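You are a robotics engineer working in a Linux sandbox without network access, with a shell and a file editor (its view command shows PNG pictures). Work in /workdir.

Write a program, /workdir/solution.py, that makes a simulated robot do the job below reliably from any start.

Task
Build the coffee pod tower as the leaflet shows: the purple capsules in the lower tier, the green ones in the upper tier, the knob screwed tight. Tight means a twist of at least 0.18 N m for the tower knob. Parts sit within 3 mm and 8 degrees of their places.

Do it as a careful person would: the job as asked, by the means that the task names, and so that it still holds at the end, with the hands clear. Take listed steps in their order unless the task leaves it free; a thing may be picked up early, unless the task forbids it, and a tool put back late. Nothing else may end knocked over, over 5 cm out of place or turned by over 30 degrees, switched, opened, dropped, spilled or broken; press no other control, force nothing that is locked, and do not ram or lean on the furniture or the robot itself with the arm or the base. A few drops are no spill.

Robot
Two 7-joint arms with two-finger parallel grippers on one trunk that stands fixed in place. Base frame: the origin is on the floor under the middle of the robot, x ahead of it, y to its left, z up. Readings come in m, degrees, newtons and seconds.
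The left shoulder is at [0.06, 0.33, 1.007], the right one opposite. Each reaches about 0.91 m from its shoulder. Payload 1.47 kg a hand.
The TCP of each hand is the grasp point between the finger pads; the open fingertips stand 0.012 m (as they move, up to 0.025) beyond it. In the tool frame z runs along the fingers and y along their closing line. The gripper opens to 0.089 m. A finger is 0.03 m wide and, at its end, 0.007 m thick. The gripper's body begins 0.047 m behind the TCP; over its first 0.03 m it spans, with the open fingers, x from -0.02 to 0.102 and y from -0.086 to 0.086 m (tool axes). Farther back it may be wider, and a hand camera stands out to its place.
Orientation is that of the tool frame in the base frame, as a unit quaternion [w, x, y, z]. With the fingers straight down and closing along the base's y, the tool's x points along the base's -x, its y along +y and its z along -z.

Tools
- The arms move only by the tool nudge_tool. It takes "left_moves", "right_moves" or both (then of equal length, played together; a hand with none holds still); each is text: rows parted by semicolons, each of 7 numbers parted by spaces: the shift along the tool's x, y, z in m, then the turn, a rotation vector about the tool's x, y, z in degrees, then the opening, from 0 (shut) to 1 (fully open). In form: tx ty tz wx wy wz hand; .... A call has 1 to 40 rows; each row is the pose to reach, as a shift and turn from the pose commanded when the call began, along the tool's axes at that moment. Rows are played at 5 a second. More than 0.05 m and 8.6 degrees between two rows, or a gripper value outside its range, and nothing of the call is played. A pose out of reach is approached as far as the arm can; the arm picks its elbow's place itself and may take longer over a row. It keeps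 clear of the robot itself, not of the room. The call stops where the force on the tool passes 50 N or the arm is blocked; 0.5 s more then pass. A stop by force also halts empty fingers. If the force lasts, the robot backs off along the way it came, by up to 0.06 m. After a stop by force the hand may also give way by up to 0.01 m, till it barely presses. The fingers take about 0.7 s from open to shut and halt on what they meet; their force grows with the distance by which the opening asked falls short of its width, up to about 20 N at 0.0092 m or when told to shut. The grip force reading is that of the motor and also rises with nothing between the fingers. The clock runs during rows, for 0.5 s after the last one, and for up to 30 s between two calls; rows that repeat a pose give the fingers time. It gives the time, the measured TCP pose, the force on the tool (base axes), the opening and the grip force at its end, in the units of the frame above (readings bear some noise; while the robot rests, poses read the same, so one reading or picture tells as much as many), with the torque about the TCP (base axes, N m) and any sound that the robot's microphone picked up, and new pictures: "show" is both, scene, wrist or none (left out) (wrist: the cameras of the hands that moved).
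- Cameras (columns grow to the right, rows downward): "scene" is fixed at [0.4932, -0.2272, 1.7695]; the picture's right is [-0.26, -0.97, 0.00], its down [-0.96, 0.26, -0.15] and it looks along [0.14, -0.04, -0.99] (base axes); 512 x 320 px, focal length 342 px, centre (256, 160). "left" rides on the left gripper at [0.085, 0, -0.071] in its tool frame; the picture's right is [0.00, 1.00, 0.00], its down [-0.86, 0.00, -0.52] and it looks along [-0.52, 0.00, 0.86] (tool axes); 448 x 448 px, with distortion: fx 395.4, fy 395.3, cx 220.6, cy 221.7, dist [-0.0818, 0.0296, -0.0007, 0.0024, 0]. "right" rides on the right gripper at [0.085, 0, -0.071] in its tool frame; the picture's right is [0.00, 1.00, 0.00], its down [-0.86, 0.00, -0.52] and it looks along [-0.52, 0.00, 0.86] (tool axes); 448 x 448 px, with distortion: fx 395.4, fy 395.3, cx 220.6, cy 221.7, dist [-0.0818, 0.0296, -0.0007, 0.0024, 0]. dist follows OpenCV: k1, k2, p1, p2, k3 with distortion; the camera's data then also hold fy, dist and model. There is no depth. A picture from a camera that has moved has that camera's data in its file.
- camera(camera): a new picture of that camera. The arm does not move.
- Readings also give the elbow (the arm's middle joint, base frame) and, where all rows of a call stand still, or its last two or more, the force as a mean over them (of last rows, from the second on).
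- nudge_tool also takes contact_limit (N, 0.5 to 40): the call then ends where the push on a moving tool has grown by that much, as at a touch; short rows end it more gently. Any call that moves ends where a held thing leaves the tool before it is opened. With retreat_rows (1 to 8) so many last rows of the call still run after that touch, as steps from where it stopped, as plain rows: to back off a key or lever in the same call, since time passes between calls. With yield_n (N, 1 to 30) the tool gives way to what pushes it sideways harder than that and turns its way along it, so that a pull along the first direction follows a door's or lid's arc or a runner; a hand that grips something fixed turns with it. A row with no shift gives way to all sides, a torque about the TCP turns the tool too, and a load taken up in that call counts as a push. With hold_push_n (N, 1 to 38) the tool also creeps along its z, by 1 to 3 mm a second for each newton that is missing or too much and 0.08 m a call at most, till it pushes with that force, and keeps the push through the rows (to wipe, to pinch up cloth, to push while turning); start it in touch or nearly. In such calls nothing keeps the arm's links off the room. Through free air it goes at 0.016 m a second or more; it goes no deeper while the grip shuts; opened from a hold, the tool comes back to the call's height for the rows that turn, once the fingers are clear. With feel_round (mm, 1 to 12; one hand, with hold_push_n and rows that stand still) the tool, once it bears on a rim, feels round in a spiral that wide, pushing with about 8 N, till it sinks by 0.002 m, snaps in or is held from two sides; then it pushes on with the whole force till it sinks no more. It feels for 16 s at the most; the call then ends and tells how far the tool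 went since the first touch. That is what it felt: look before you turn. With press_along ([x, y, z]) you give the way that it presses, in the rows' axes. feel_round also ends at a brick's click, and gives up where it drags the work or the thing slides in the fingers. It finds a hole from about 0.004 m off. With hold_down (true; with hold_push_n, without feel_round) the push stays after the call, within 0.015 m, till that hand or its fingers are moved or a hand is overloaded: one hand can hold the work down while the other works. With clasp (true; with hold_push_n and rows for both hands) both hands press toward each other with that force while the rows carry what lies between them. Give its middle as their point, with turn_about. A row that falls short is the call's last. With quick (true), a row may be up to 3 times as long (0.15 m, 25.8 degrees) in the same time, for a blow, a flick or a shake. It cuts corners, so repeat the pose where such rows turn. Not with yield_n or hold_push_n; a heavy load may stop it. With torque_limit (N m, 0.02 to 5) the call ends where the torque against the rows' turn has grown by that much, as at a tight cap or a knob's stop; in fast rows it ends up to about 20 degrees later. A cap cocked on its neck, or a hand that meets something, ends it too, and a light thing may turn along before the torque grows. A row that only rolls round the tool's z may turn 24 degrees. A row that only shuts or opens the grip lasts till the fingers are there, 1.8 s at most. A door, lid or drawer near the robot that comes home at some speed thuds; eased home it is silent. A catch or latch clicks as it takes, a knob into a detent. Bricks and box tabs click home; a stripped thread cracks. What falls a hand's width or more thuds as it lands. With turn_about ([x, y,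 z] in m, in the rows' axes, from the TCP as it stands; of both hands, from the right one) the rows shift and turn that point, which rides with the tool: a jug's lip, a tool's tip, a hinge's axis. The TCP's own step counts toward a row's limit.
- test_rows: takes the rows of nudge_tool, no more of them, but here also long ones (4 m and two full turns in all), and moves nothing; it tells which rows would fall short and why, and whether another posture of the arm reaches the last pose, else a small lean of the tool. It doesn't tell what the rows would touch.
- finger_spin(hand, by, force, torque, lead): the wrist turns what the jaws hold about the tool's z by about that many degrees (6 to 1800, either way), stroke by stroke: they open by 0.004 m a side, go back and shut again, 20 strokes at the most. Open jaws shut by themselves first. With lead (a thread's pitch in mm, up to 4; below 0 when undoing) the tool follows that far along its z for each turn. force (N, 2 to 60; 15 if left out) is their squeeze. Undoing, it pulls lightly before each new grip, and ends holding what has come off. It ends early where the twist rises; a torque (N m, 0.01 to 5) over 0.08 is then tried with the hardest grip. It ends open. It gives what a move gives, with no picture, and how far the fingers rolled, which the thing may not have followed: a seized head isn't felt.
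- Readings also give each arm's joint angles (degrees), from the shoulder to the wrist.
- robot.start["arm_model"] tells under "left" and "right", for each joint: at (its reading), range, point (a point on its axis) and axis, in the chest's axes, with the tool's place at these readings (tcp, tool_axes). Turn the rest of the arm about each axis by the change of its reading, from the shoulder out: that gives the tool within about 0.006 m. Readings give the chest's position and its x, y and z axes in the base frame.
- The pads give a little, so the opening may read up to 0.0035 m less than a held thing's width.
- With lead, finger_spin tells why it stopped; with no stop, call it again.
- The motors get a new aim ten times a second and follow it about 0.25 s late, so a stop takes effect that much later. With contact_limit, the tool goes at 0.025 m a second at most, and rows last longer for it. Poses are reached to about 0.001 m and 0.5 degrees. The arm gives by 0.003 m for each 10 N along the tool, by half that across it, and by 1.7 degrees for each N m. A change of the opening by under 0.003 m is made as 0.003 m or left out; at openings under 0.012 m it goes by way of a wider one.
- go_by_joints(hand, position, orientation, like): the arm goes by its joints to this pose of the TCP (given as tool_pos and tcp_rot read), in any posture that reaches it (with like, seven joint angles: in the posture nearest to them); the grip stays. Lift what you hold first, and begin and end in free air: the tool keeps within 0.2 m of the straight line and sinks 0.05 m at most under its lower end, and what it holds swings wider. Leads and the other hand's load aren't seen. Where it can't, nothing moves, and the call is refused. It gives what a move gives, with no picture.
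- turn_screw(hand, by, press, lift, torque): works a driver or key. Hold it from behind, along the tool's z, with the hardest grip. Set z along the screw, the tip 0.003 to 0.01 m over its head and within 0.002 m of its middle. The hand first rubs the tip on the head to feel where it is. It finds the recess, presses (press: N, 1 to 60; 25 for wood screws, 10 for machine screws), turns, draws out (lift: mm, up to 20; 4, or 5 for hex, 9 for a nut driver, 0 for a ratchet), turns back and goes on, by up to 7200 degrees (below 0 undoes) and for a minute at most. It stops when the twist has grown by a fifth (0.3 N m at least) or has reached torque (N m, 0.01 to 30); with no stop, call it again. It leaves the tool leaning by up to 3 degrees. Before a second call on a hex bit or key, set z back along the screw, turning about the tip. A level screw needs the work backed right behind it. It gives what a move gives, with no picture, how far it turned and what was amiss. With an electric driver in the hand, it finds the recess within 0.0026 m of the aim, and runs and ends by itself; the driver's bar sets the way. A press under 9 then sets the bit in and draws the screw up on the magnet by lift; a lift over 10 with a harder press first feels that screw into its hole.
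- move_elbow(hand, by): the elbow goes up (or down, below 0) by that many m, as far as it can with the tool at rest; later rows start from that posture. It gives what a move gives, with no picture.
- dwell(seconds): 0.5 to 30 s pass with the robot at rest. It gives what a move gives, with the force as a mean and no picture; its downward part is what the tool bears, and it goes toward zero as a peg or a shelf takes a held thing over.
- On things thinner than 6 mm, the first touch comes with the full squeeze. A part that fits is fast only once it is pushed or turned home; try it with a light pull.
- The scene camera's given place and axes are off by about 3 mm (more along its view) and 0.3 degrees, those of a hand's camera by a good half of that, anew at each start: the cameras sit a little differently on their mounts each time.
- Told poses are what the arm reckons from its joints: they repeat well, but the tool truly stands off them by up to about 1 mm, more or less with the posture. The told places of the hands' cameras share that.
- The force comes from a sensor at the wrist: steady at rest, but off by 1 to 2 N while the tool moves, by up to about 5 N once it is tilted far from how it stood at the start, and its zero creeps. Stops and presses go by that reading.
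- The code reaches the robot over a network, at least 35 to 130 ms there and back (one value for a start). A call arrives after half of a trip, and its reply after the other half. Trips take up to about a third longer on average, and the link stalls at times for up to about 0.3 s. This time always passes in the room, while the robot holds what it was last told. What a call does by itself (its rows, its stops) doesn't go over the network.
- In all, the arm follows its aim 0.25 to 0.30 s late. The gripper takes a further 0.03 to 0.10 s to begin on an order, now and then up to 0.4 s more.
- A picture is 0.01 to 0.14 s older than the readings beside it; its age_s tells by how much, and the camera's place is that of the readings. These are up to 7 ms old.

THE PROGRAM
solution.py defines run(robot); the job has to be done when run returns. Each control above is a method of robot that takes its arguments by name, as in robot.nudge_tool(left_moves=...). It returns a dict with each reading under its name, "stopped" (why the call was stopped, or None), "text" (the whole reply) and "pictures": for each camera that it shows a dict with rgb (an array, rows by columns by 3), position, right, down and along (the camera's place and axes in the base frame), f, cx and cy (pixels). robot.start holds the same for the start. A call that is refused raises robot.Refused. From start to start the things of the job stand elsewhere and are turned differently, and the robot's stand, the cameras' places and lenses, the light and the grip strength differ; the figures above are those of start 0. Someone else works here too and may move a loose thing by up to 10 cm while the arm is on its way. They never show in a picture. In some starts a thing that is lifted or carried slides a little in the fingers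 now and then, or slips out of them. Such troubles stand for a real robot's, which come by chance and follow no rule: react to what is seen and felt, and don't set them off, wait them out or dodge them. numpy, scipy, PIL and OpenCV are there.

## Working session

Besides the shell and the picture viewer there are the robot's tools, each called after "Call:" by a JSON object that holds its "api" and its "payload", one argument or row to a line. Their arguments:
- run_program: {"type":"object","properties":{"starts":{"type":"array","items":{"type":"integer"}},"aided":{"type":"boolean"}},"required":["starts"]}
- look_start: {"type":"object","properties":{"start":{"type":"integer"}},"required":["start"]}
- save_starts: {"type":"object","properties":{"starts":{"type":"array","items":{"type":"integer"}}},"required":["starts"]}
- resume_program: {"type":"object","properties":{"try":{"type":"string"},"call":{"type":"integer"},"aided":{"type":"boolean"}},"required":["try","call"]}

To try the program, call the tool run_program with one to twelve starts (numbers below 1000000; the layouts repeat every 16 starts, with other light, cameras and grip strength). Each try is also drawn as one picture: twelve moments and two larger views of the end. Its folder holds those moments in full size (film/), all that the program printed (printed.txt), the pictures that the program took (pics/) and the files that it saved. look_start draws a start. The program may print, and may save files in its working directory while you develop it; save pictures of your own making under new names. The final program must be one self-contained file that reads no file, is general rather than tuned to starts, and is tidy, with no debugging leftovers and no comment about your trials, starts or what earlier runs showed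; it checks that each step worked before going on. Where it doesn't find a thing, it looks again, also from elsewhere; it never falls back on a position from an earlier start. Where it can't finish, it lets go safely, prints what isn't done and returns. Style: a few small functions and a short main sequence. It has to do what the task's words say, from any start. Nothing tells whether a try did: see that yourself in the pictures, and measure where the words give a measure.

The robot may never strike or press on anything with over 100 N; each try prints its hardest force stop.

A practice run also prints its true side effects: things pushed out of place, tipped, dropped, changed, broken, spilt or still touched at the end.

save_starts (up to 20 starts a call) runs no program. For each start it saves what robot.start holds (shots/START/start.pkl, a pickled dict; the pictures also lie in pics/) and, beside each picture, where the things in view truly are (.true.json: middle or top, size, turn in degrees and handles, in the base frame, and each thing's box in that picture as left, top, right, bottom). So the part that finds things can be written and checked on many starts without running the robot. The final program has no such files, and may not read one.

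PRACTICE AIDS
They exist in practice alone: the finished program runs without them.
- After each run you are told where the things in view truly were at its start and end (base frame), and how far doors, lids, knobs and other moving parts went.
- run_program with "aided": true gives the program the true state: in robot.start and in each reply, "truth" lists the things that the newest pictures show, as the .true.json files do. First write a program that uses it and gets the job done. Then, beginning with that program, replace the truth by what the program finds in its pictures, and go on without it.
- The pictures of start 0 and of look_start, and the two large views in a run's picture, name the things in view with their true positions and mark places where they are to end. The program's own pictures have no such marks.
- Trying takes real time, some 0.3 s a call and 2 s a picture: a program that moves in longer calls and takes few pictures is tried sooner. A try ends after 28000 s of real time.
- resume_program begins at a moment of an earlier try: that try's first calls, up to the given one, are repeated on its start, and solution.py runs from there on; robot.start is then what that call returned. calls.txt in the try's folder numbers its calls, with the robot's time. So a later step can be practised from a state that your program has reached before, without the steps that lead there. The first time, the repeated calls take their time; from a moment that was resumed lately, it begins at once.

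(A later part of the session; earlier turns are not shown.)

Call:
{"api": "run_program", "payload": {
  "starts": [304,305,306,307,308,309,310,311,312,314,318,319],
  "aided": false
}}

```text
start 304: the program ran to its end; ended at 800 s after 421 calls; force stops 0; side effects: none; picture: runs/034_start304/film.png
truly, at the start (base frame, m): pod tower base middle [0.72, -0.282, 0.799], turned -94.0 degrees; pod tier middle [0.796, -0.11, 0.755], turned 0.0 degrees; purple coffee capsule middle [0.491, -0.078, 0.762], turned 42.0 degrees; purple coffee capsule middle [0.623, -0.043, 0.762], turned -92.0 degrees; purple coffee capsule middle [0.535, -0.287, 0.762], turned -79.0 degrees; purple coffee capsule middle [0.512, -0.507, 0.762], turned 110.0 degrees; pod tier middle [0.79, -0.462, 0.755], turned -99.0 degrees; green coffee capsule middle [0.482, -0.431, 0.762], turned -173.0 degrees; green coffee capsule middle [0.46, -0.185, 0.762], turned -18.0 degrees; green coffee capsule middle [0.641, -0.459, 0.762], turned 140.0 degrees; green coffee capsule middle [0.593, -0.129, 0.762], turned 164.0 degrees; spacer sleeve middle [0.607, -0.211, 0.756], turned -52.0 degrees; tower knob middle [0.6, -0.358, 0.755], turned 150.0 degrees; label middle [0.66, 0.065, 0.815], turned -90.0 degrees; label feeder middle [0.696, 0.065, 0.777], turned -90.0 degrees
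truly, at the end (base frame, m): pod tower base middle [0.719, -0.284, 0.798], turned -94.0 degrees; pod tier middle [0.719, -0.284, 0.769], turned -4.0 degrees; purple coffee capsule middle [0.752, -0.323, 0.779], turned 91.0 degrees; purple coffee capsule middle [0.684, -0.244, 0.779], turned -174.0 degrees; purple coffee capsule middle [0.758, -0.25, 0.779], turned -86.0 degrees; purple coffee capsule middle [0.679, -0.317, 0.779], turned -90.0 degrees; pod tier middle [0.718, -0.284, 0.831], turned -94.0 degrees; green coffee capsule middle [0.758, -0.25, 0.841], turned -155.0 degrees; green coffee capsule middle [0.752, -0.322, 0.841], turned 65.0 degrees; green coffee capsule middle [0.684, -0.244, 0.841], turned 137.0 degrees; green coffee capsule middle [0.68, -0.318, 0.841], turned 159.0 degrees; spacer sleeve middle [0.719, -0.283, 0.8], turned -95.0 degrees; tower knob middle [0.719, -0.284, 0.867], turned -90.0 degrees; mailer right front ear middle [0.503, 0.265, 0.741], turned to -0.0 degrees (shut 90.0, open 0.0); mailer middle [0.603, 0.395, 0.741], turned -90.0 degrees; mailer right outer wall middle [0.603, 0.257, 0.741], turned to 0.0 degrees (shut 90.0, open 0.0)
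truly, parts that move: mailer right front ear turns from 90 (shut) to 0 (open) degrees: -0 at the start, -0 to -0 on the way, -0 at the end; mailer right outer wall turns from 90 (shut) to 0 (open) degrees: 0 at the start, 0 to 0 on the way, 0 at the end; mailer front wall turns from 90 (shut) to 0 (open) degrees: 0 at the start, 0 to 0 on the way, 0 at the end; mailer right inner wall turns from 90 (shut) to 0 (open) degrees: 0 at the start, 0 to 0 on the way, 0 at the end
Held up: the hand met something on its way to the purple capsule.
The tower is built and its knob is tight.

start 305: the program ran to its end; ended at 721 s after 421 calls; force stops 0; side effects: none; picture: runs/034_start305/film.png
truly, at the start (base frame, m): pod tower base middle [0.65, -0.24, 0.799], turned 175.0 degrees; pod tier middle [0.674, -0.06, 0.755], turned -58.0 degrees; purple coffee capsule middle [0.468, -0.229, 0.762], turned 16.0 degrees; purple coffee capsule middle [0.526, -0.34, 0.762], turned -60.0 degrees; purple coffee capsule middle [0.444, -0.025, 0.762], turned -89.0 degrees; purple coffee capsule middle [0.399, -0.468, 0.762], turned 34.0 degrees; pod tier middle [0.692, -0.457, 0.755], turned 88.0 degrees; green coffee capsule middle [0.363, -0.376, 0.762], turned 44.0 degrees; green coffee capsule middle [0.426, 0.072, 0.762], turned 8.0 degrees; green coffee capsule middle [0.5, -0.435, 0.762], turned 22.0 degrees; green coffee capsule middle [0.376, -0.283, 0.762], turned 89.0 degrees; spacer sleeve middle [0.408, -0.202, 0.756], turned 77.0 degrees; tower knob middle [0.444, -0.336, 0.755], turned 152.0 degrees; label middle [0.56, 0.115, 0.815], turned -90.0 degrees; label feeder middle [0.596, 0.115, 0.777], turned -90.0 degrees; mailer right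 inner wall middle [0.503, 0.232, 0.741], turned to 0.0 degrees (shut 90.0, open 0.0)
truly, at the end (base frame, m): pod tower base middle [0.702, -0.241, 0.798], turned 170.0 degrees; pod tier middle [0.702, -0.241, 0.769], turned -98.0 degrees; purple coffee capsule middle [0.67, -0.199, 0.779], turned 8.0 degrees; purple coffee capsule middle [0.743, -0.209, 0.779], turned -62.0 degrees; purple coffee capsule middle [0.66, -0.272, 0.779], turned -70.0 degrees; purple coffee capsule middle [0.733, -0.282, 0.779], turned 64.0 degrees; pod tier middle [0.702, -0.241, 0.831], turned 82.0 degrees; green coffee capsule middle [0.661, -0.273, 0.841], turned -37.0 degrees; green coffee capsule middle [0.734, -0.283, 0.841], turned -20.0 degrees; green coffee capsule middle [0.744, -0.209, 0.841], turned -180.0 degrees; green coffee capsule middle [0.67, -0.199, 0.841], turned 175.0 degrees; spacer sleeve middle [0.702, -0.241, 0.8], turned 81.0 degrees; tower knob middle [0.702, -0.241, 0.867], turned -143.0 degrees; mailer front wall middle [0.402, 0.445, 0.741], turned to 0.0 degrees (shut 90.0, open 0.0); mailer right front ear middle [0.403, 0.315, 0.741], turned to -0.0 degrees (shut 90.0, open 0.0); mailer middle [0.503, 0.445, 0.741], turned -90.0 degrees
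truly, parts that move: mailer right inner wall turns from 90 (shut) to 0 (open) degrees: 0 at the start, 0 to 0 on the way, 0 at the end; mailer front wall turns from 90 (shut) to 0 (open) degrees: 0 at the start, 0 to 0 on the way, 0 at the end; mailer right front ear turns from 90 (shut) to 0 (open) degrees: -0 at the start, -0 to -0 on the way, -0 at the end
Held up: the base is not where it was seen.
The tower is built and its knob is tight.

start 306: the program ran to its end; ended at 755 s after 426 calls; force stops 0; side effects: none; picture: runs/034_start306/film.png
truly, at the start (base frame, m): pod tower base middle [0.553, -0.211, 0.799], turned 92.0 degrees; pod tier middle [0.535, -0.052, 0.755], turned 76.0 degrees; purple coffee capsule middle [0.392, -0.01, 0.762], turned -68.0 degrees; purple coffee capsule middle [0.426, -0.312, 0.762], turned -33.0 degrees; purple coffee capsule middle [0.329, 0.084, 0.762], turned -149.0 degrees; purple coffee capsule middle [0.369, -0.42, 0.762], turned -105.0 degrees; pod tier middle [0.617, -0.4, 0.755], turned -156.0 degrees; green coffee capsule middle [0.439, -0.222, 0.762], turned 47.0 degrees; green coffee capsule middle [0.391, -0.093, 0.762], turned -110.0 degrees; green coffee capsule middle [0.663, -0.206, 0.762], turned -46.0 degrees; green coffee capsule middle [0.331, -0.201, 0.762], turned -59.0 degrees; spacer sleeve middle [0.647, -0.12, 0.756], turned -96.0 degrees; tower knob middle [0.47, -0.445, 0.755], turned 6.0 degrees; label middle [0.51, 0.115, 0.815], turned -90.0 degrees
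truly, at the end (base frame, m): pod tower base middle [0.551, -0.208, 0.798], turned 90.0 degrees; pod tier middle [0.552, -0.208, 0.769], turned 90.0 degrees; purple coffee capsule middle [0.514, -0.244, 0.779], turned -70.0 degrees; purple coffee capsule middle [0.515, -0.17, 0.779], turned 103.0 degrees; purple coffee capsule middle [0.588, -0.171, 0.779], turned -130.0 degrees; pod tier middle [0.551, -0.208, 0.831], turned 179.0 degrees; green coffee capsule middle [0.515, -0.17, 0.841], turned 45.0 degrees; green coffee capsule middle [0.514, -0.243, 0.841], turned -62.0 degrees; green coffee capsule middle [0.589, -0.171, 0.841], turned -32.0 degrees; green coffee capsule middle [0.589, -0.245, 0.841], turned -127.0 degrees; spacer sleeve middle [0.551, -0.208, 0.8], turned -90.0 degrees; mailer right outer wall middle [0.453, 0.307, 0.741], turned to 0.0 degrees (shut 90.0, open 0.0); mailer right wall top middle [0.453, 0.269, 0.741], turned to 0.0 degrees (shut 90.0, open 0.0); mailer right back ear middle [0.553, 0.315, 0.741], turned to 0.0 degrees (shut 90.0, open 0.0); mailer right inner wall middle [0.453, 0.232, 0.741], turned to 0.0 degrees (shut 90.0, open 0.0); label middle [0.51, 0.115, 0.815], turned -90.0 degrees
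truly, parts that move: mailer right outer wall turns from 90 (shut) to 0 (open) degrees: 0 at the start, 0 to 0 on the way, 0 at the end; mailer right wall top turns from 90 (shut) to 0 (open) degrees: 0 at the start, 0 to 0 on the way, 0 at the end; mailer right back ear turns from 90 (shut) to 0 (open) degrees: 0 at the start, 0 to 0 on the way, 0 at the end; mailer right front ear turns from 90 (shut) to 0 (open) degrees: -0 at the start, -0 to -0 on the way, -0 at the end; mailer right inner wall turns from 90 (shut) to 0 (open) degrees: 0 at the start, 0 to 0 on the way, 0 at the end; mailer back wall turns from 90 (shut) to 0 (open) degrees: -0 at the start, -0 to -0 on the way, -0 at the end; mailer front wall turns from 90 (shut) to 0 (open) degrees: 0 at the start, 0 to 0 on the way, 0 at the end
Held up: the purple capsule is no longer where it was.
The tower is built and its knob is tight.

start 307: the program ran to its end; ended at 672 s after 350 calls; force stops 0; side effects: none; picture: runs/034_start307/film.png
truly, at the start (base frame, m): pod tower base middle [0.705, -0.192, 0.799], turned -87.0 degrees; pod tier middle [0.712, -0.027, 0.755], turned -95.0 degrees; purple coffee capsule middle [0.514, 0.077, 0.762], turned -22.0 degrees; purple coffee capsule middle [0.439, -0.123, 0.762], turned -26.0 degrees; purple coffee capsule middle [0.566, -0.094, 0.762], turned 64.0 degrees; purple coffee capsule middle [0.4, -0.316, 0.762], turned -40.0 degrees; pod tier middle [0.69, -0.373, 0.755], turned -91.0 degrees; green coffee capsule middle [0.432, -0.43, 0.762], turned 40.0 degrees; green coffee capsule middle [0.416, 0.055, 0.762], turned -56.0 degrees; green coffee capsule middle [0.544, -0.181, 0.762], turned -154.0 degrees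; green coffee capsule middle [0.44, -0.031, 0.762], turned -64.0 degrees; spacer sleeve middle [0.537, -0.421, 0.756], turned 73.0 degrees; tower knob middle [0.486, -0.344, 0.755], turned 37.0 degrees; label middle [0.61, 0.165, 0.815], turned -90.0 degrees; label feeder middle [0.646, 0.165, 0.777], turned -90.0 degrees
truly, at the end (base frame, m): pod tower base middle [0.705, -0.193, 0.798], turned -90.0 degrees; pod tier middle [0.706, -0.193, 0.769], turned -89.0 degrees; purple coffee capsule middle [0.743, -0.23, 0.779], turned 44.0 degrees; purple coffee capsule middle [0.669, -0.156, 0.779], turned -46.0 degrees; purple coffee capsule middle [0.743, -0.156, 0.779], turned 60.0 degrees; purple coffee capsule middle [0.67, -0.232, 0.779], turned -119.0 degrees; pod tier middle [0.706, -0.193, 0.831], turned -90.0 degrees; green coffee capsule middle [0.669, -0.23, 0.841], turned 23.0 degrees; green coffee capsule middle [0.743, -0.231, 0.841], turned -16.0 degrees; green coffee capsule middle [0.742, -0.157, 0.841], turned -161.0 degrees; green coffee capsule middle [0.668, -0.157, 0.841], turned -124.0 degrees; tower knob middle [0.705, -0.193, 0.867], turned 38.0 degrees; mailer right front ear middle [0.453, 0.365, 0.741], turned to -0.0 degrees (shut 90.0, open 0.0); mailer front wall middle [0.452, 0.495, 0.741], turned to 0.0 degrees (shut 90.0, open 0.0); mailer right outer wall middle [0.553, 0.357, 0.741], turned to 0.0 degrees (shut 90.0, open 0.0); mailer middle [0.553, 0.495, 0.741], turned -90.0 degrees
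truly, parts that move: mailer front wall turns from 90 (shut) to 0 (open) degrees: 0 at the start, 0 to 0 on the way, 0 at the end; mailer right wall top turns from 90 (shut) to 0 (open) degrees: 0 at the start, 0 to 0 on the way, 0 at the end; mailer right inner wall turns from 90 (shut) to 0 (open) degrees: 0 at the start, 0 to 0 on the way, 0 at the end; mailer right outer wall turns from 90 (shut) to 0 (open) degrees: 0 at the start, 0 to 0 on the way, 0 at the end; mailer right front ear turns from 90 (shut) to 0 (open) degrees: -0 at the start, -0 to -0 on the way, -0 at the end
The tower is built and its knob is tight.

start 308: the program ran to its end; ended at 1150 s after 633 calls; force stops 0; side effects: none; picture: runs/034_start308/film.png
truly, at the start (base frame, m): pod tower base middle [0.693, -0.181, 0.799], turned 11.0 degrees; pod tier middle [0.609, 0.006, 0.755], turned 6.0 degrees; purple coffee capsule middle [0.481, 0.105, 0.762], turned -90.0 degrees; purple coffee capsule middle [0.482, -0.296, 0.762], turned 75.0 degrees; purple coffee capsule middle [0.454, -0.191, 0.762], turned 56.0 degrees; purple coffee capsule middle [0.514, -0.409, 0.762], turned 14.0 degrees; pod tier middle [0.662, -0.364, 0.755], turned -114.0 degrees; green coffee capsule middle [0.345, -0.239, 0.762], turned -102.0 degrees; green coffee capsule middle [0.372, 0.063, 0.762], turned 120.0 degrees; green coffee capsule middle [0.358, -0.128, 0.762], turned -122.0 degrees; green coffee capsule middle [0.37, -0.385, 0.762], turned 70.0 degrees; spacer sleeve middle [0.453, -0.388, 0.756], turned -90.0 degrees; tower knob middle [0.423, -0.042, 0.755], turned -39.0 degrees; label middle [0.56, 0.165, 0.815], turned -90.0 degrees; label feeder middle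 [0.596, 0.165, 0.777], turned -90.0 degrees; mailer right inner wall middle [0.503, 0.282, 0.741], turned to 0.0 degrees (shut 90.0, open 0.0)
truly, at the end (base frame, m): pod tower base middle [0.687, -0.156, 0.798], turned 2.0 degrees; pod tier middle [0.687, -0.156, 0.831], turned 0.0 degrees; purple coffee capsule middle [0.723, -0.119, 0.779], turned -89.0 degrees; purple coffee capsule middle [0.649, -0.193, 0.779], turned 61.0 degrees; purple coffee capsule middle [0.65, -0.119, 0.779], turned 27.0 degrees; purple coffee capsule middle [0.723, -0.195, 0.779], turned 20.0 degrees; pod tier middle [0.687, -0.156, 0.769], turned -90.0 degrees; green coffee capsule middle [0.723, -0.192, 0.841], turned -9.0 degrees; green coffee capsule middle [0.649, -0.119, 0.841], turned 105.0 degrees; green coffee capsule middle [0.723, -0.119, 0.841], turned 135.0 degrees; green coffee capsule middle [0.65, -0.192, 0.841], turned 104.0 degrees; tower knob middle [0.687, -0.156, 0.867], turned 39.0 degrees; mailer right front ear middle [0.403, 0.365, 0.741], turned to -0.0 degrees (shut 90.0, open 0.0); mailer front wall middle [0.402, 0.495, 0.741], turned to 0.0 degrees (shut 90.0, open 0.0); mailer right outer wall middle [0.503, 0.357, 0.741], turned to 0.0 degrees (shut 90.0, open 0.0); mailer middle [0.503, 0.495, 0.741], turned -90.0 degrees
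truly, parts that move: mailer right inner wall turns from 90 (shut) to 0 (open) degrees: 0 at the start, 0 to 0 on the way, 0 at the end; mailer right outer wall turns from 90 (shut) to 0 (open) degrees: 0 at the start, 0 to 0 on the way, 0 at the end; mailer right wall top turns from 90 (shut) to 0 (open) degrees: 0 at the start, 0 to 0 on the way, 0 at the end; mailer right front ear turns from 90 (shut) to 0 (open) degrees: -0 at the start, -0 to -0 on the way, -0 at the end; mailer front wall turns from 90 (shut) to 0 (open) degrees: 0 at the start, 0 to 0 on the way, 0 at the end
Held up: the fingers missed the tier.
Held up: stopped in row 5 (right hand): the held thing left the tool; the commanded pose is now the measured one.
Held up: stopped in row 15 (right hand): the held thing left the tool; the commanded pose is now the measured one.
The tower is built and its knob is tight.

start 309: the program ran to its end; ended at 687 s after 392 calls; force stops 0; side effects: none; picture: runs/034_start309/film.png
truly, at the start (base frame, m): pod tower base middle [0.542, -0.203, 0.799], turned -103.0 degrees; pod tier middle [0.593, -0.007, 0.755], turned -117.0 degrees; purple coffee capsule middle [0.351, 0.033, 0.762], turned -90.0 degrees; purple coffee capsule middle [0.4, -0.38, 0.762], turned 99.0 degrees; purple coffee capsule middle [0.35, -0.093, 0.762], turned 87.0 degrees; purple coffee capsule middle [0.321, -0.405, 0.762], turned 96.0 degrees; pod tier middle [0.601, -0.379, 0.755], turned 104.0 degrees; green coffee capsule middle [0.433, -0.056, 0.762], turned 18.0 degrees; green coffee capsule middle [0.368, 0.133, 0.762], turned 73.0 degrees; green coffee capsule middle [0.374, -0.257, 0.762], turned 90.0 degrees; green coffee capsule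 middle [0.379, -0.178, 0.762], turned 117.0 degrees; spacer sleeve middle [0.319, -0.244, 0.756], turned -113.0 degrees; tower knob middle [0.654, -0.197, 0.755], turned 144.0 degrees; label middle [0.51, 0.165, 0.815], turned -90.0 degrees; label feeder middle [0.546, 0.165, 0.777], turned -90.0 degrees
truly, at the end (base frame, m): pod tower base middle [0.543, -0.201, 0.798], turned -116.0 degrees; pod tier middle [0.542, -0.201, 0.831], turned -115.0 degrees; purple coffee capsule middle [0.559, -0.251, 0.779], turned -49.0 degrees; purple coffee capsule middle [0.527, -0.151, 0.779], turned -167.0 degrees; purple coffee capsule middle [0.593, -0.184, 0.779], turned 63.0 degrees; purple coffee capsule middle [0.493, -0.217, 0.779], turned -90.0 degrees; pod tier middle [0.543, -0.201, 0.769], turned 64.0 degrees; green coffee capsule middle [0.56, -0.249, 0.841], turned -12.0 degrees; green coffee capsule middle [0.591, -0.182, 0.841], turned 55.0 degrees; green coffee capsule middle [0.493, -0.219, 0.841], turned 78.0 degrees; green coffee capsule middle [0.525, -0.152, 0.841], turned 138.0 degrees; spacer sleeve middle [0.542, -0.201, 0.8], turned -115.0 degrees; tower knob middle [0.543, -0.201, 0.867], turned -141.0 degrees; mailer right front ear middle [0.353, 0.365, 0.741], turned to -0.0 degrees (shut 90.0, open 0.0); mailer right outer wall middle [0.453, 0.357, 0.741], turned to 0.0 degrees (shut 90.0, open 0.0); mailer front wall middle [0.352, 0.495, 0.741], turned to 0.0 degrees (shut 90.0, open 0.0)
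truly, parts that move: mailer right outer wall turns from 90 (shut) to 0 (open) degrees: 0 at the start, 0 to 0 on the way, 0 at the end; mailer right wall top turns from 90 (shut) to 0 (open) degrees: 0 at the start, 0 to 0 on the way, 0 at the end; mailer right front ear turns from 90 (shut) to 0 (open) degrees: -0 at the start, -0 to -0 on the way, -0 at the end; mailer front wall turns from 90 (shut) to 0 (open) degrees: 0 at the start, 0 to 0 on the way, 0 at the end; mailer right inner wall turns from 90 (shut) to 0 (open) degrees: 0 at the start, 0 to 0 on the way, 0 at the end
The tower is built and its knob is tight.

start 310: the program ran to its end; ended at 1282 s after 726 calls; force stops 0; side effects: tower knob on the floor; picture: runs/034_start310/film.png
truly, at the start (base frame, m): pod tower base middle [0.721, -0.188, 0.799], turned -92.0 degrees; pod tier middle [0.792, -0.03, 0.755], turned -94.0 degrees; purple coffee capsule middle [0.561, -0.067, 0.762], turned 180.0 degrees; purple coffee capsule middle [0.493, -0.255, 0.762], turned -164.0 degrees; purple coffee capsule middle [0.569, 0.071, 0.762], turned 6.0 degrees; purple coffee capsule middle [0.506, -0.342, 0.762], turned -116.0 degrees; pod tier middle [0.777, -0.341, 0.755], turned -73.0 degrees; green coffee capsule middle [0.595, -0.412, 0.762], turned 76.0 degrees; green coffee capsule middle [0.826, -0.145, 0.762], turned 169.0 degrees; green coffee capsule middle [0.59, -0.282, 0.762], turned -65.0 degrees; green coffee capsule middle [0.634, -0.054, 0.762], turned 89.0 degrees; spacer sleeve middle [0.792, 0.117, 0.756], turned -44.0 degrees; tower knob middle [0.481, -0.097, 0.755], turned 63.0 degrees; label middle [0.66, 0.165, 0.815], turned -90.0 degrees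; label feeder middle [0.696, 0.165, 0.777], turned -90.0 degrees
truly, at the end (base frame, m): pod tier middle [0.721, -0.189, 0.831], turned -92.0 degrees; purple coffee capsule middle [0.757, -0.226, 0.779], turned -57.0 degrees; pod tier middle [0.722, -0.189, 0.769], turned -2.0 degrees; green coffee capsule middle [0.757, -0.227, 0.841], turned 126.0 degrees; green coffee capsule middle [0.683, -0.224, 0.841], turned -146.0 degrees; green coffee capsule middle [0.685, -0.15, 0.841], turned -81.0 degrees; green coffee capsule middle [0.759, -0.154, 0.841], turned 43.0 degrees; spacer sleeve middle [0.721, -0.188, 0.8], turned -2.0 degrees; tower knob middle [0.457, -0.372, 0.015], turned 85.0 degrees
truly, parts that move: mailer right inner wall turns from 90 (shut) to 0 (open) degrees: 0 at the start, 0 to 0 on the way, 0 at the end; mailer right outer wall turns from 90 (shut) to 0 (open) degrees: 0 at the start, 0 to 0 on the way, 0 at the end; mailer right wall top turns from 90 (shut) to 0 (open) degrees: 0 at the start, 0 to 0 on the way, 0 at the end; mailer right front ear turns from 90 (shut) to 0 (open) degrees: -0 at the start, -0 to -0 on the way, -0 at the end; mailer front wall turns from 90 (shut) to 0 (open) degrees: 0 at the start, 0 to 0 on the way, 0 at the end; mailer right lid wing turns from 90 (shut) to 0 (open) degrees: 0 at the start, 0 to 0 on the way, 0 at the end
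Held up: stopped in row 5 (right hand): the held thing left the tool; the commanded pose is now the measured one.
Held up: the knob is no longer where it was.
Held up: neither hand can take the knob.
Held up: neither hand can take the knob.
Held up: the knob is no longer where it was.
Held up: neither hand can take the knob.
Held up: neither hand can take the knob.
Held up: the knob is no longer where it was.
Held up: neither hand can take the knob.
Held up: neither hand can take the knob.
Not done: placing part 12 (knob), tightening the knob.

start 311: the program ran to its end; ended at 824 s after 453 calls; force stops 0; side effects: none; picture: runs/034_start311/film.png
truly, at the start (base frame, m): pod tower base middle [0.628, -0.295, 0.799], turned 86.0 degrees; pod tier middle [0.616, -0.09, 0.755], turned -85.0 degrees; purple coffee capsule middle [0.392, -0.164, 0.762], turned 114.0 degrees; purple coffee capsule middle [0.368, -0.259, 0.762], turned 7.0 degrees; purple coffee capsule middle [0.345, -0.498, 0.762], turned -90.0 degrees; purple coffee capsule middle [0.385, -0.41, 0.762], turned -121.0 degrees; pod tier middle [0.634, -0.437, 0.755], turned -86.0 degrees; green coffee capsule middle [0.463, -0.288, 0.762], turned -175.0 degrees; green coffee capsule middle [0.49, -0.134, 0.762], turned 15.0 degrees; green coffee capsule middle [0.485, -0.534, 0.762], turned 52.0 degrees; green coffee capsule middle [0.376, -0.007, 0.762], turned 90.0 degrees; spacer sleeve middle [0.529, -0.299, 0.756], turned -96.0 degrees; tower knob middle [0.631, -0.539, 0.755], turned -23.0 degrees; label middle [0.511, 0.065, 0.815], turned -90.0 degrees; label feeder middle [0.546, 0.065, 0.777], turned -90.0 degrees; mailer right inner wall middle [0.453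, 0.182, 0.741], turned to 0.0 degrees (shut 90.0, open 0.0)
truly, at the end (base frame, m): pod tower base middle [0.619, -0.298, 0.798], turned 78.0 degrees; pod tier middle [0.619, -0.298, 0.831], turned -103.0 degrees; purple coffee capsule middle [0.589, -0.253, 0.779], turned 59.0 degrees; purple coffee capsule middle [0.648, -0.342, 0.779], turned -90.0 degrees; purple coffee capsule middle [0.576, -0.326, 0.779], turned 93.0 degrees; purple coffee capsule middle [0.662, -0.267, 0.779], turned -45.0 degrees; pod tier middle [0.619, -0.297, 0.769], turned 168.0 degrees; green coffee capsule middle [0.663, -0.271, 0.841], turned -179.0 degrees; green coffee capsule middle [0.591, -0.253, 0.841], turned 12.0 degrees; green coffee capsule middle [0.575, -0.324, 0.841], turned 35.0 degrees; green coffee capsule middle [0.647, -0.342, 0.841], turned 72.0 degrees; tower knob middle [0.619, -0.298, 0.867], turned 14.0 degrees; mailer right outer wall middle [0.453, 0.257, 0.741], turned to 0.0 degrees (shut 90.0, open 0.0); mailer right wall top middle [0.453, 0.219, 0.741], turned to 0.0 degrees (shut 90.0, open 0.0); mailer right back ear middle [0.553, 0.265, 0.741], turned to 0.0 degrees (shut 90.0, open 0.0); mailer right inner wall middle [0.453, 0.182, 0.741], turned to 0.0 degrees (shut 90.0, open 0.0)
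truly, parts that move: mailer right inner wall turns from 90 (shut) to 0 (open) degrees: 0 at the start, 0 to 0 on the way, 0 at the end; mailer right outer wall turns from 90 (shut) to 0 (open) degrees: 0 at the start, 0 to 0 on the way, 0 at the end; mailer right back ear turns from 90 (shut) to 0 (open) degrees: 0 at the start, 0 to 0 on the way, 0 at the end; mailer right wall top turns from 90 (shut) to 0 (open) degrees: 0 at the start, 0 to 0 on the way, 0 at the end; mailer back wall turns from 90 (shut) to 0 (open) degrees: -0 at the start, -0 to -0 on the way, -0 at the end; mailer front wall turns from 90 (shut) to 0 (open) degrees: 0 at the start, 0 to 0 on the way, 0 at the end
Held up: the tier sits askew in the fingers.
The tower is built and its knob is tight.

start 312: the program ran to its end; ended at 996 s after 543 calls; force stops 0; side effects: none; picture: runs/034_start312/film.png
truly, at the start (base frame, m): pod tower base middle [0.615, -0.2, 0.799], turned 110.0 degrees; pod tier middle [0.612, -0.019, 0.755], turned -2.0 degrees; purple coffee capsule middle [0.419, 0.109, 0.762], turned 139.0 degrees; purple coffee capsule middle [0.323, -0.263, 0.762], turned -8.0 degrees; purple coffee capsule middle [0.445, -0.046, 0.762], turned 103.0 degrees; purple coffee capsule middle [0.476, -0.316, 0.762], turned -92.0 degrees; pod tier middle [0.646, -0.364, 0.755], turned 81.0 degrees; green coffee capsule middle [0.504, -0.42, 0.762], turned -138.0 degrees; green coffee capsule middle [0.319, -0.096, 0.762], turned -41.0 degrees; green coffee capsule middle [0.4, -0.363, 0.762], turned -100.0 degrees; green coffee capsule middle [0.321, -0.36, 0.762], turned 144.0 degrees; spacer sleeve middle [0.476, -0.147, 0.756], turned 91.0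 degrees; tower knob middle [0.405, -0.182, 0.755], turned 90.0 degrees; label middle [0.51, 0.165, 0.815], turned -90.0 degrees; label feeder middle [0.546, 0.165, 0.777], turned -90.0 degrees
truly, at the end (base frame, m): pod tower base middle [0.615, -0.2, 0.799], turned 110.0 degrees; pod tier middle [0.612, -0.02, 0.755], turned -2.0 degrees; purple coffee capsule middle [0.579, 0.07, 0.762], turned -160.0 degrees; purple coffee capsule middle [0.664, -0.224, 0.779], turned -66.0 degrees; purple coffee capsule middle [0.592, -0.246, 0.779], turned 135.0 degrees; purple coffee capsule middle [0.57, -0.176, 0.779], turned -101.0 degrees; pod tier middle [0.616, -0.2, 0.769], turned 109.0 degrees; green coffee capsule middle [0.504, -0.42, 0.762], turned -138.0 degrees; green coffee capsule middle [0.319, -0.096, 0.762], turned -41.0 degrees; green coffee capsule middle [0.4, -0.363, 0.762], turned -100.0 degrees; green coffee capsule middle [0.321, -0.36, 0.762], turned 144.0 degrees; spacer sleeve middle [0.476, -0.147, 0.756], turned 91.0 degrees; tower knob middle [0.405, -0.182, 0.755], turned 90.0 degrees; label middle [0.51, 0.165, 0.815], turned -90.0 degrees; label feeder middle [0.546, 0.165, 0.777], turned -90.0 degrees
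truly, parts that move: mailer right inner wall turns from 90 (shut) to 0 (open) degrees: 0 at the start, 0 to 0 on the way, 0 at the end; mailer right outer wall turns from 90 (shut) to 0 (open) degrees: 0 at the start, 0 to 0 on the way, 0 at the end; mailer right wall top turns from 90 (shut) to 0 (open) degrees: 0 at the start, 0 to 0 on the way, 0 at the end; mailer right front ear turns from 90 (shut) to 0 (open) degrees: -0 at the start, -0 to -0 on the way, -0 at the end; mailer front wall turns from 90 (shut) to 0 (open) degrees: 0 at the start, 0 to 0 on the way, 0 at the end; mailer right back ear turns from 90 (shut) to 0 (open) degrees: 0 at the start, 0 to 0 on the way, 0 at the end
Held up: stopped in row 10 (right hand): the held thing left the tool; the commanded pose is now the measured one.
Held up: the purple capsule is no longer where it was.
Held up: the purple capsule is no longer where it was.
Held up: the purple capsule is no longer where it was.
Held up: the purple capsule is no longer where it was.
Held up: the purple capsule is no longer where it was.
Held up: the purple capsule is no longer where it was.
Held up: the purple capsule is no longer where it was.
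Held up: the purple capsule is no longer where it was.
Held up: the purple capsule is no longer where it was.
Not done: placing part 5 (purple capsule), placing part 6 (spacer), placing part 7 (tier), placing part 8 (green capsule), placing part 9 (green capsule), placing part 10 (green capsule), placing part 11 (green capsule), placing part 12 (knob), tightening the knob.

start 314: the program ran to its end; ended at 658 s after 365 calls; force stops 0; side effects: none; picture: runs/034_start314/film.png
truly, at the start (base frame, m): pod tower base middle [0.529, -0.21, 0.799], turned 9.0 degrees; pod tier middle [0.679, -0.039, 0.755], turned -168.0 degrees; purple coffee capsule middle [0.545, -0.031, 0.762], turned -27.0 degrees; purple coffee capsule middle [0.53, -0.345, 0.762], turned -43.0 degrees; purple coffee capsule middle [0.439, -0.019, 0.762], turned -169.0 degrees; purple coffee capsule middle [0.396, -0.464, 0.762], turned -130.0 degrees; pod tier middle [0.673, -0.428, 0.755], turned 46.0 degrees; green coffee capsule middle [0.385, -0.302, 0.762], turned -52.0 degrees; green coffee capsule middle [0.408, -0.15, 0.762], turned -86.0 degrees; green coffee capsule middle [0.476, -0.438, 0.762], turned -6.0 degrees; green coffee capsule middle [0.442, 0.061, 0.762], turned 131.0 degrees; spacer sleeve middle [0.375, 0.051, 0.756], turned -83.0 degrees; tower knob middle [0.458, -0.319, 0.755], turned -94.0 degrees; label middle [0.561, 0.115, 0.815], turned -90.0 degrees
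truly, at the end (base frame, m): pod tower base middle [0.529, -0.208, 0.798], turned 2.0 degrees; pod tier middle [0.529, -0.208, 0.769], turned -178.0 degrees; purple coffee capsule middle [0.491, -0.172, 0.779], turned -80.0 degrees; purple coffee capsule middle [0.564, -0.169, 0.779], turned -47.0 degrees; purple coffee capsule middle [0.493, -0.245, 0.779], turned -155.0 degrees; pod tier middle [0.529, -0.208, 0.831], turned 2.0 degrees; green coffee capsule middle [0.491, -0.173, 0.841], turned -52.0 degrees; green coffee capsule middle [0.564, -0.171, 0.841], turned -144.0 degrees; green coffee capsule middle [0.494, -0.247, 0.841], turned -17.0 degrees; green coffee capsule middle [0.567, -0.244, 0.841], turned 128.0 degrees; spacer sleeve middle [0.529, -0.208, 0.8], turned -88.0 degrees; tower knob middle [0.529, -0.208, 0.867], turned 60.0 degrees; mailer right outer wall middle [0.503, 0.307, 0.741], turned to 0.0 degrees (shut 90.0, open 0.0); mailer right wall top middle [0.503, 0.269, 0.741], turned to 0.0 degrees (shut 90.0, open 0.0); mailer right inner wall middle [0.503, 0.232, 0.741], turned to 0.0 degrees (shut 90.0, open 0.0); mailer right back ear middle [0.603, 0.315, 0.741], turned to 0.0 degrees (shut 90.0, open 0.0)
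truly, parts that move: mailer right outer wall turns from 90 (shut) to 0 (open) degrees: 0 at the start, 0 to 0 on the way, 0 at the end; mailer right wall top turns from 90 (shut) to 0 (open) degrees: 0 at the start, 0 to 0 on the way, 0 at the end; mailer right inner wall turns from 90 (shut) to 0 (open) degrees: 0 at the start, 0 to 0 on the way, 0 at the end; mailer front wall turns from 90 (shut) to 0 (open) degrees: 0 at the start, 0 to 0 on the way, 0 at the end; mailer right front ear turns from 90 (shut) to 0 (open) degrees: -0 at the start, -0 to -0 on the way, -0 at the end; mailer right back ear turns from 90 (shut) to 0 (open) degrees: 0 at the start, 0 to 0 on the way, 0 at the end
The tower is built and its knob is tight.

start 318: the program ran to its end; ended at 663 s after 352 calls; force stops 0; side effects: none; picture: runs/034_start318/film.png
truly, at the start (base frame, m): pod tower base middle [0.653, -0.269, 0.799], turned 141.0 degrees; pod tier middle [0.665, -0.1, 0.755], turned -82.0 degrees; purple coffee capsule middle [0.437, 0.033, 0.762], turned -173.0 degrees; purple coffee capsule middle [0.461, -0.369, 0.762], turned -25.0 degrees; purple coffee capsule middle [0.527, -0.276, 0.762], turned -6.0 degrees; purple coffee capsule middle [0.442, -0.284, 0.762], turned -85.0 degrees; pod tier middle [0.635, -0.478, 0.755], turned -89.0 degrees; green coffee capsule middle [0.385, -0.461, 0.762], turned -168.0 degrees; green coffee capsule middle [0.501, -0.086, 0.762], turned -148.0 degrees; green coffee capsule middle [0.477, -0.492, 0.762], turned 3.0 degrees; green coffee capsule middle [0.465, -0.195, 0.762], turned -168.0 degrees; spacer sleeve middle [0.365, -0.288, 0.756], turned 113.0 degrees; tower knob middle [0.39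, -0.075, 0.755], turned 24.0 degrees; label middle [0.561, 0.065, 0.815], turned -90.0 degrees; label feeder middle [0.596, 0.065, 0.777], turned -90.0 degrees; mailer right inner wall middle [0.503, 0.182, 0.741], turned to 0.0 degrees (shut 90.0, open 0.0)
truly, at the end (base frame, m): pod tower base middle [0.654, -0.269, 0.798], turned 140.0 degrees; pod tier middle [0.654, -0.269, 0.769], turned -129.0 degrees; purple coffee capsule middle [0.66, -0.321, 0.779], turned -123.0 degrees; purple coffee capsule middle [0.648, -0.218, 0.779], turned -32.0 degrees; pod tier middle [0.654, -0.269, 0.831], turned -130.0 degrees; green coffee capsule middle [0.66, -0.321, 0.841], turned -174.0 degrees; green coffee capsule middle [0.649, -0.215, 0.841], turned -157.0 degrees; green coffee capsule middle [0.602, -0.273, 0.841], turned -26.0 degrees; green coffee capsule middle [0.706, -0.263, 0.841], turned -115.0 degrees; tower knob middle [0.654, -0.269, 0.867], turned -130.0 degrees; mailer front wall middle [0.402, 0.395, 0.741], turned to 0.0 degrees (shut 90.0, open 0.0); mailer middle [0.503, 0.395, 0.741], turned -90.0 degrees; mailer right front ear middle [0.403, 0.265, 0.741], turned to -0.0 degrees (shut 90.0, open 0.0); mailer right outer wall middle [0.503, 0.257, 0.741], turned to 0.0 degrees (shut 90.0, open 0.0); mailer back wall middle [0.604, 0.395, 0.741], turned to -0.0 degrees (shut 90.0, open 0.0); mailer right wall top middle [0.503, 0.219, 0.741], turned to 0.0 degrees (shut 90.0, open 0.0)
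truly, parts that move: mailer right inner wall turns from 90 (shut) to 0 (open) degrees: 0 at the start, 0 to 0 on the way, 0 at the end; mailer front wall turns from 90 (shut) to 0 (open) degrees: 0 at the start, 0 to 0 on the way, 0 at the end; mailer back wall turns from 90 (shut) to 0 (open) degrees: -0 at the start, -0 to -0 on the way, -0 at the end; mailer right front ear turns from 90 (shut) to 0 (open) degrees: -0 at the start, -0 to -0 on the way, -0 at the end; mailer right outer wall turns from 90 (shut) to 0 (open) degrees: 0 at the start, 0 to 0 on the way, 0 at the end; mailer right wall top turns from 90 (shut) to 0 (open) degrees: 0 at the start, 0 to 0 on the way, 0 at the end
The tower is built and its knob is tight.

start 319: the program ran to its end; ended at 1058 s after 657 calls; force stops 0; side effects: none; picture: runs/034_start319/film.png
truly, at the start (base frame, m): pod tower base middle [0.686, -0.176, 0.799], turned 76.0 degrees; pod tier middle [0.682, 0.022, 0.755], turned -87.0 degrees; purple coffee capsule middle [0.487, -0.006, 0.762], turned -90.0 degrees; purple coffee capsule middle [0.397, -0.245, 0.762], turned -112.0 degrees; purple coffee capsule middle [0.411, -0.168, 0.762], turned -178.0 degrees; purple coffee capsule middle [0.449, -0.091, 0.762], turned -12.0 degrees; pod tier middle [0.741, -0.33, 0.755], turned 8.0 degrees; green coffee capsule middle [0.43, -0.387, 0.762], turned -69.0 degrees; green coffee capsule middle [0.473, 0.062, 0.762], turned 92.0 degrees; green coffee capsule middle [0.608, -0.354, 0.762], turned 122.0 degrees; green coffee capsule middle [0.54, -0.216, 0.762], turned -80.0 degrees; spacer sleeve middle [0.573, -0.059, 0.756], turned 154.0 degrees; tower knob middle [0.523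, -0.145, 0.755], turned -105.0 degrees; label middle [0.61, 0.165, 0.815], turned -90.0 degrees; label feeder middle [0.646, 0.165, 0.777], turned -90.0 degrees; mailer right inner wall middle [0.553, 0.282, 0.741], turned to 0.0 degrees (shut 90.0, open 0.0)
truly, at the end (base frame, m): pod tower base middle [0.687, -0.176, 0.798], turned 75.0 degrees; pod tier middle [0.687, -0.176, 0.831], turned -104.0 degrees; purple coffee capsule middle [0.641, -0.202, 0.779], turned -122.0 degrees; purple coffee capsule middle [0.713, -0.222, 0.779], turned -140.0 degrees; purple coffee capsule middle [0.66, -0.13, 0.779], turned -7.0 degrees; pod tier middle [0.686, -0.176, 0.769], turned 75.0 degrees; green coffee capsule middle [0.713, -0.222, 0.841], turned -12.0 degrees; green coffee capsule middle [0.643, -0.202, 0.841], turned 123.0 degrees; green coffee capsule middle [0.731, -0.15, 0.841], turned -103.0 degrees; spacer sleeve middle [0.687, -0.176, 0.8], turned 166.0 degrees; tower knob middle [0.595, -0.231, 0.753], turned -89.0 degrees; mailer right inner wall middle [0.553, 0.282, 0.741], turned to 0.0 degrees (shut 90.0, open 0.0); label middle [0.61, 0.165, 0.815], turned -90.0 degrees
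truly, parts that move: mailer right inner wall turns from 90 (shut) to 0 (open) degrees: 0 at the start, 0 to 0 on the way, 0 at the end; mailer right outer wall turns from 90 (shut) to 0 (open) degrees: 0 at the start, 0 to 0 on the way, 0 at the end; mailer right wall top turns from 90 (shut) to 0 (open) degrees: 0 at the start, 0 to 0 on the way, 0 at the end; mailer right front ear turns from 90 (shut) to 0 (open) degrees: -0 at the start, -0 to -0 on the way, -0 at the end; mailer front wall turns from 90 (shut) to 0 (open) degrees: 0 at the start, 0 to 0 on the way, 0 at the end
Held up: stopped in row 4 (right hand): the held thing left the tool; the commanded pose is now the measured one.
Held up: neither hand can take the knob.
Held up: neither hand can take the knob.
Held up: neither hand can take the knob.
Held up: neither hand can take the knob.
Held up: neither hand can take the knob.
Held up: neither hand can take the knob.
Held up: neither hand can take the knob.
Held up: neither hand can take the knob.
Held up: neither hand can take the knob.
Not done: placing part 12 (knob), tightening the knob.
```

```bash
cd /workdir && ls && wc -l src/* && ls runs | tail -20
```

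```text
bp.py
bs.py
build.sh
by.py
by2.py
by3.py
by4.py
by5.py
by6.py
cov.py
cv.py
dev.py
e1.py
e2.py
e3.py
e4.py
e5.py
e6.py
e7.py
e8.py
e9.py
ed1.py
ed2.py
ed3.py
ed4.py
ed5.py
fake.py
fault.py
fl.py
kin.py
l1.py
l2.py
l3.py
l4.py
l5.py
lg.py
lib0.py
lib1.py
lib2.py
ly.py
lyset.py
me.py
mkexp.py
mkscenes.py
mont.py
mv.py
off.py
offline.py
pc.py
pics
rs.py
runs
short.sh
shots
solution.py
src
src_025
src_028
src_031
src_old
start0
sub.py
sw.py
t.py
t2.py
tr.py
truth.py
tw.py
tw2.py
ty.py
v
viz.py
x1.py
   97 src/a_head.py
   26 src/b_hand.py
  106 src/b_parts.py
  182 src/b_sight.py
  106 src/c_arm.py
  135 src/d_scene.py
  126 src/e_plan.py
  423 src/f_job.py
   31 src/z_dev.py
 1232 total
033_start204
033_start205
033_start206
033_start207
033_start208
033_start212
033_start213
033_start214
034_start304
034_start305
034_start306
034_start307
034_start308
034_start309
034_start310
034_start311
034_start312
034_start314
034_start318
034_start319
```

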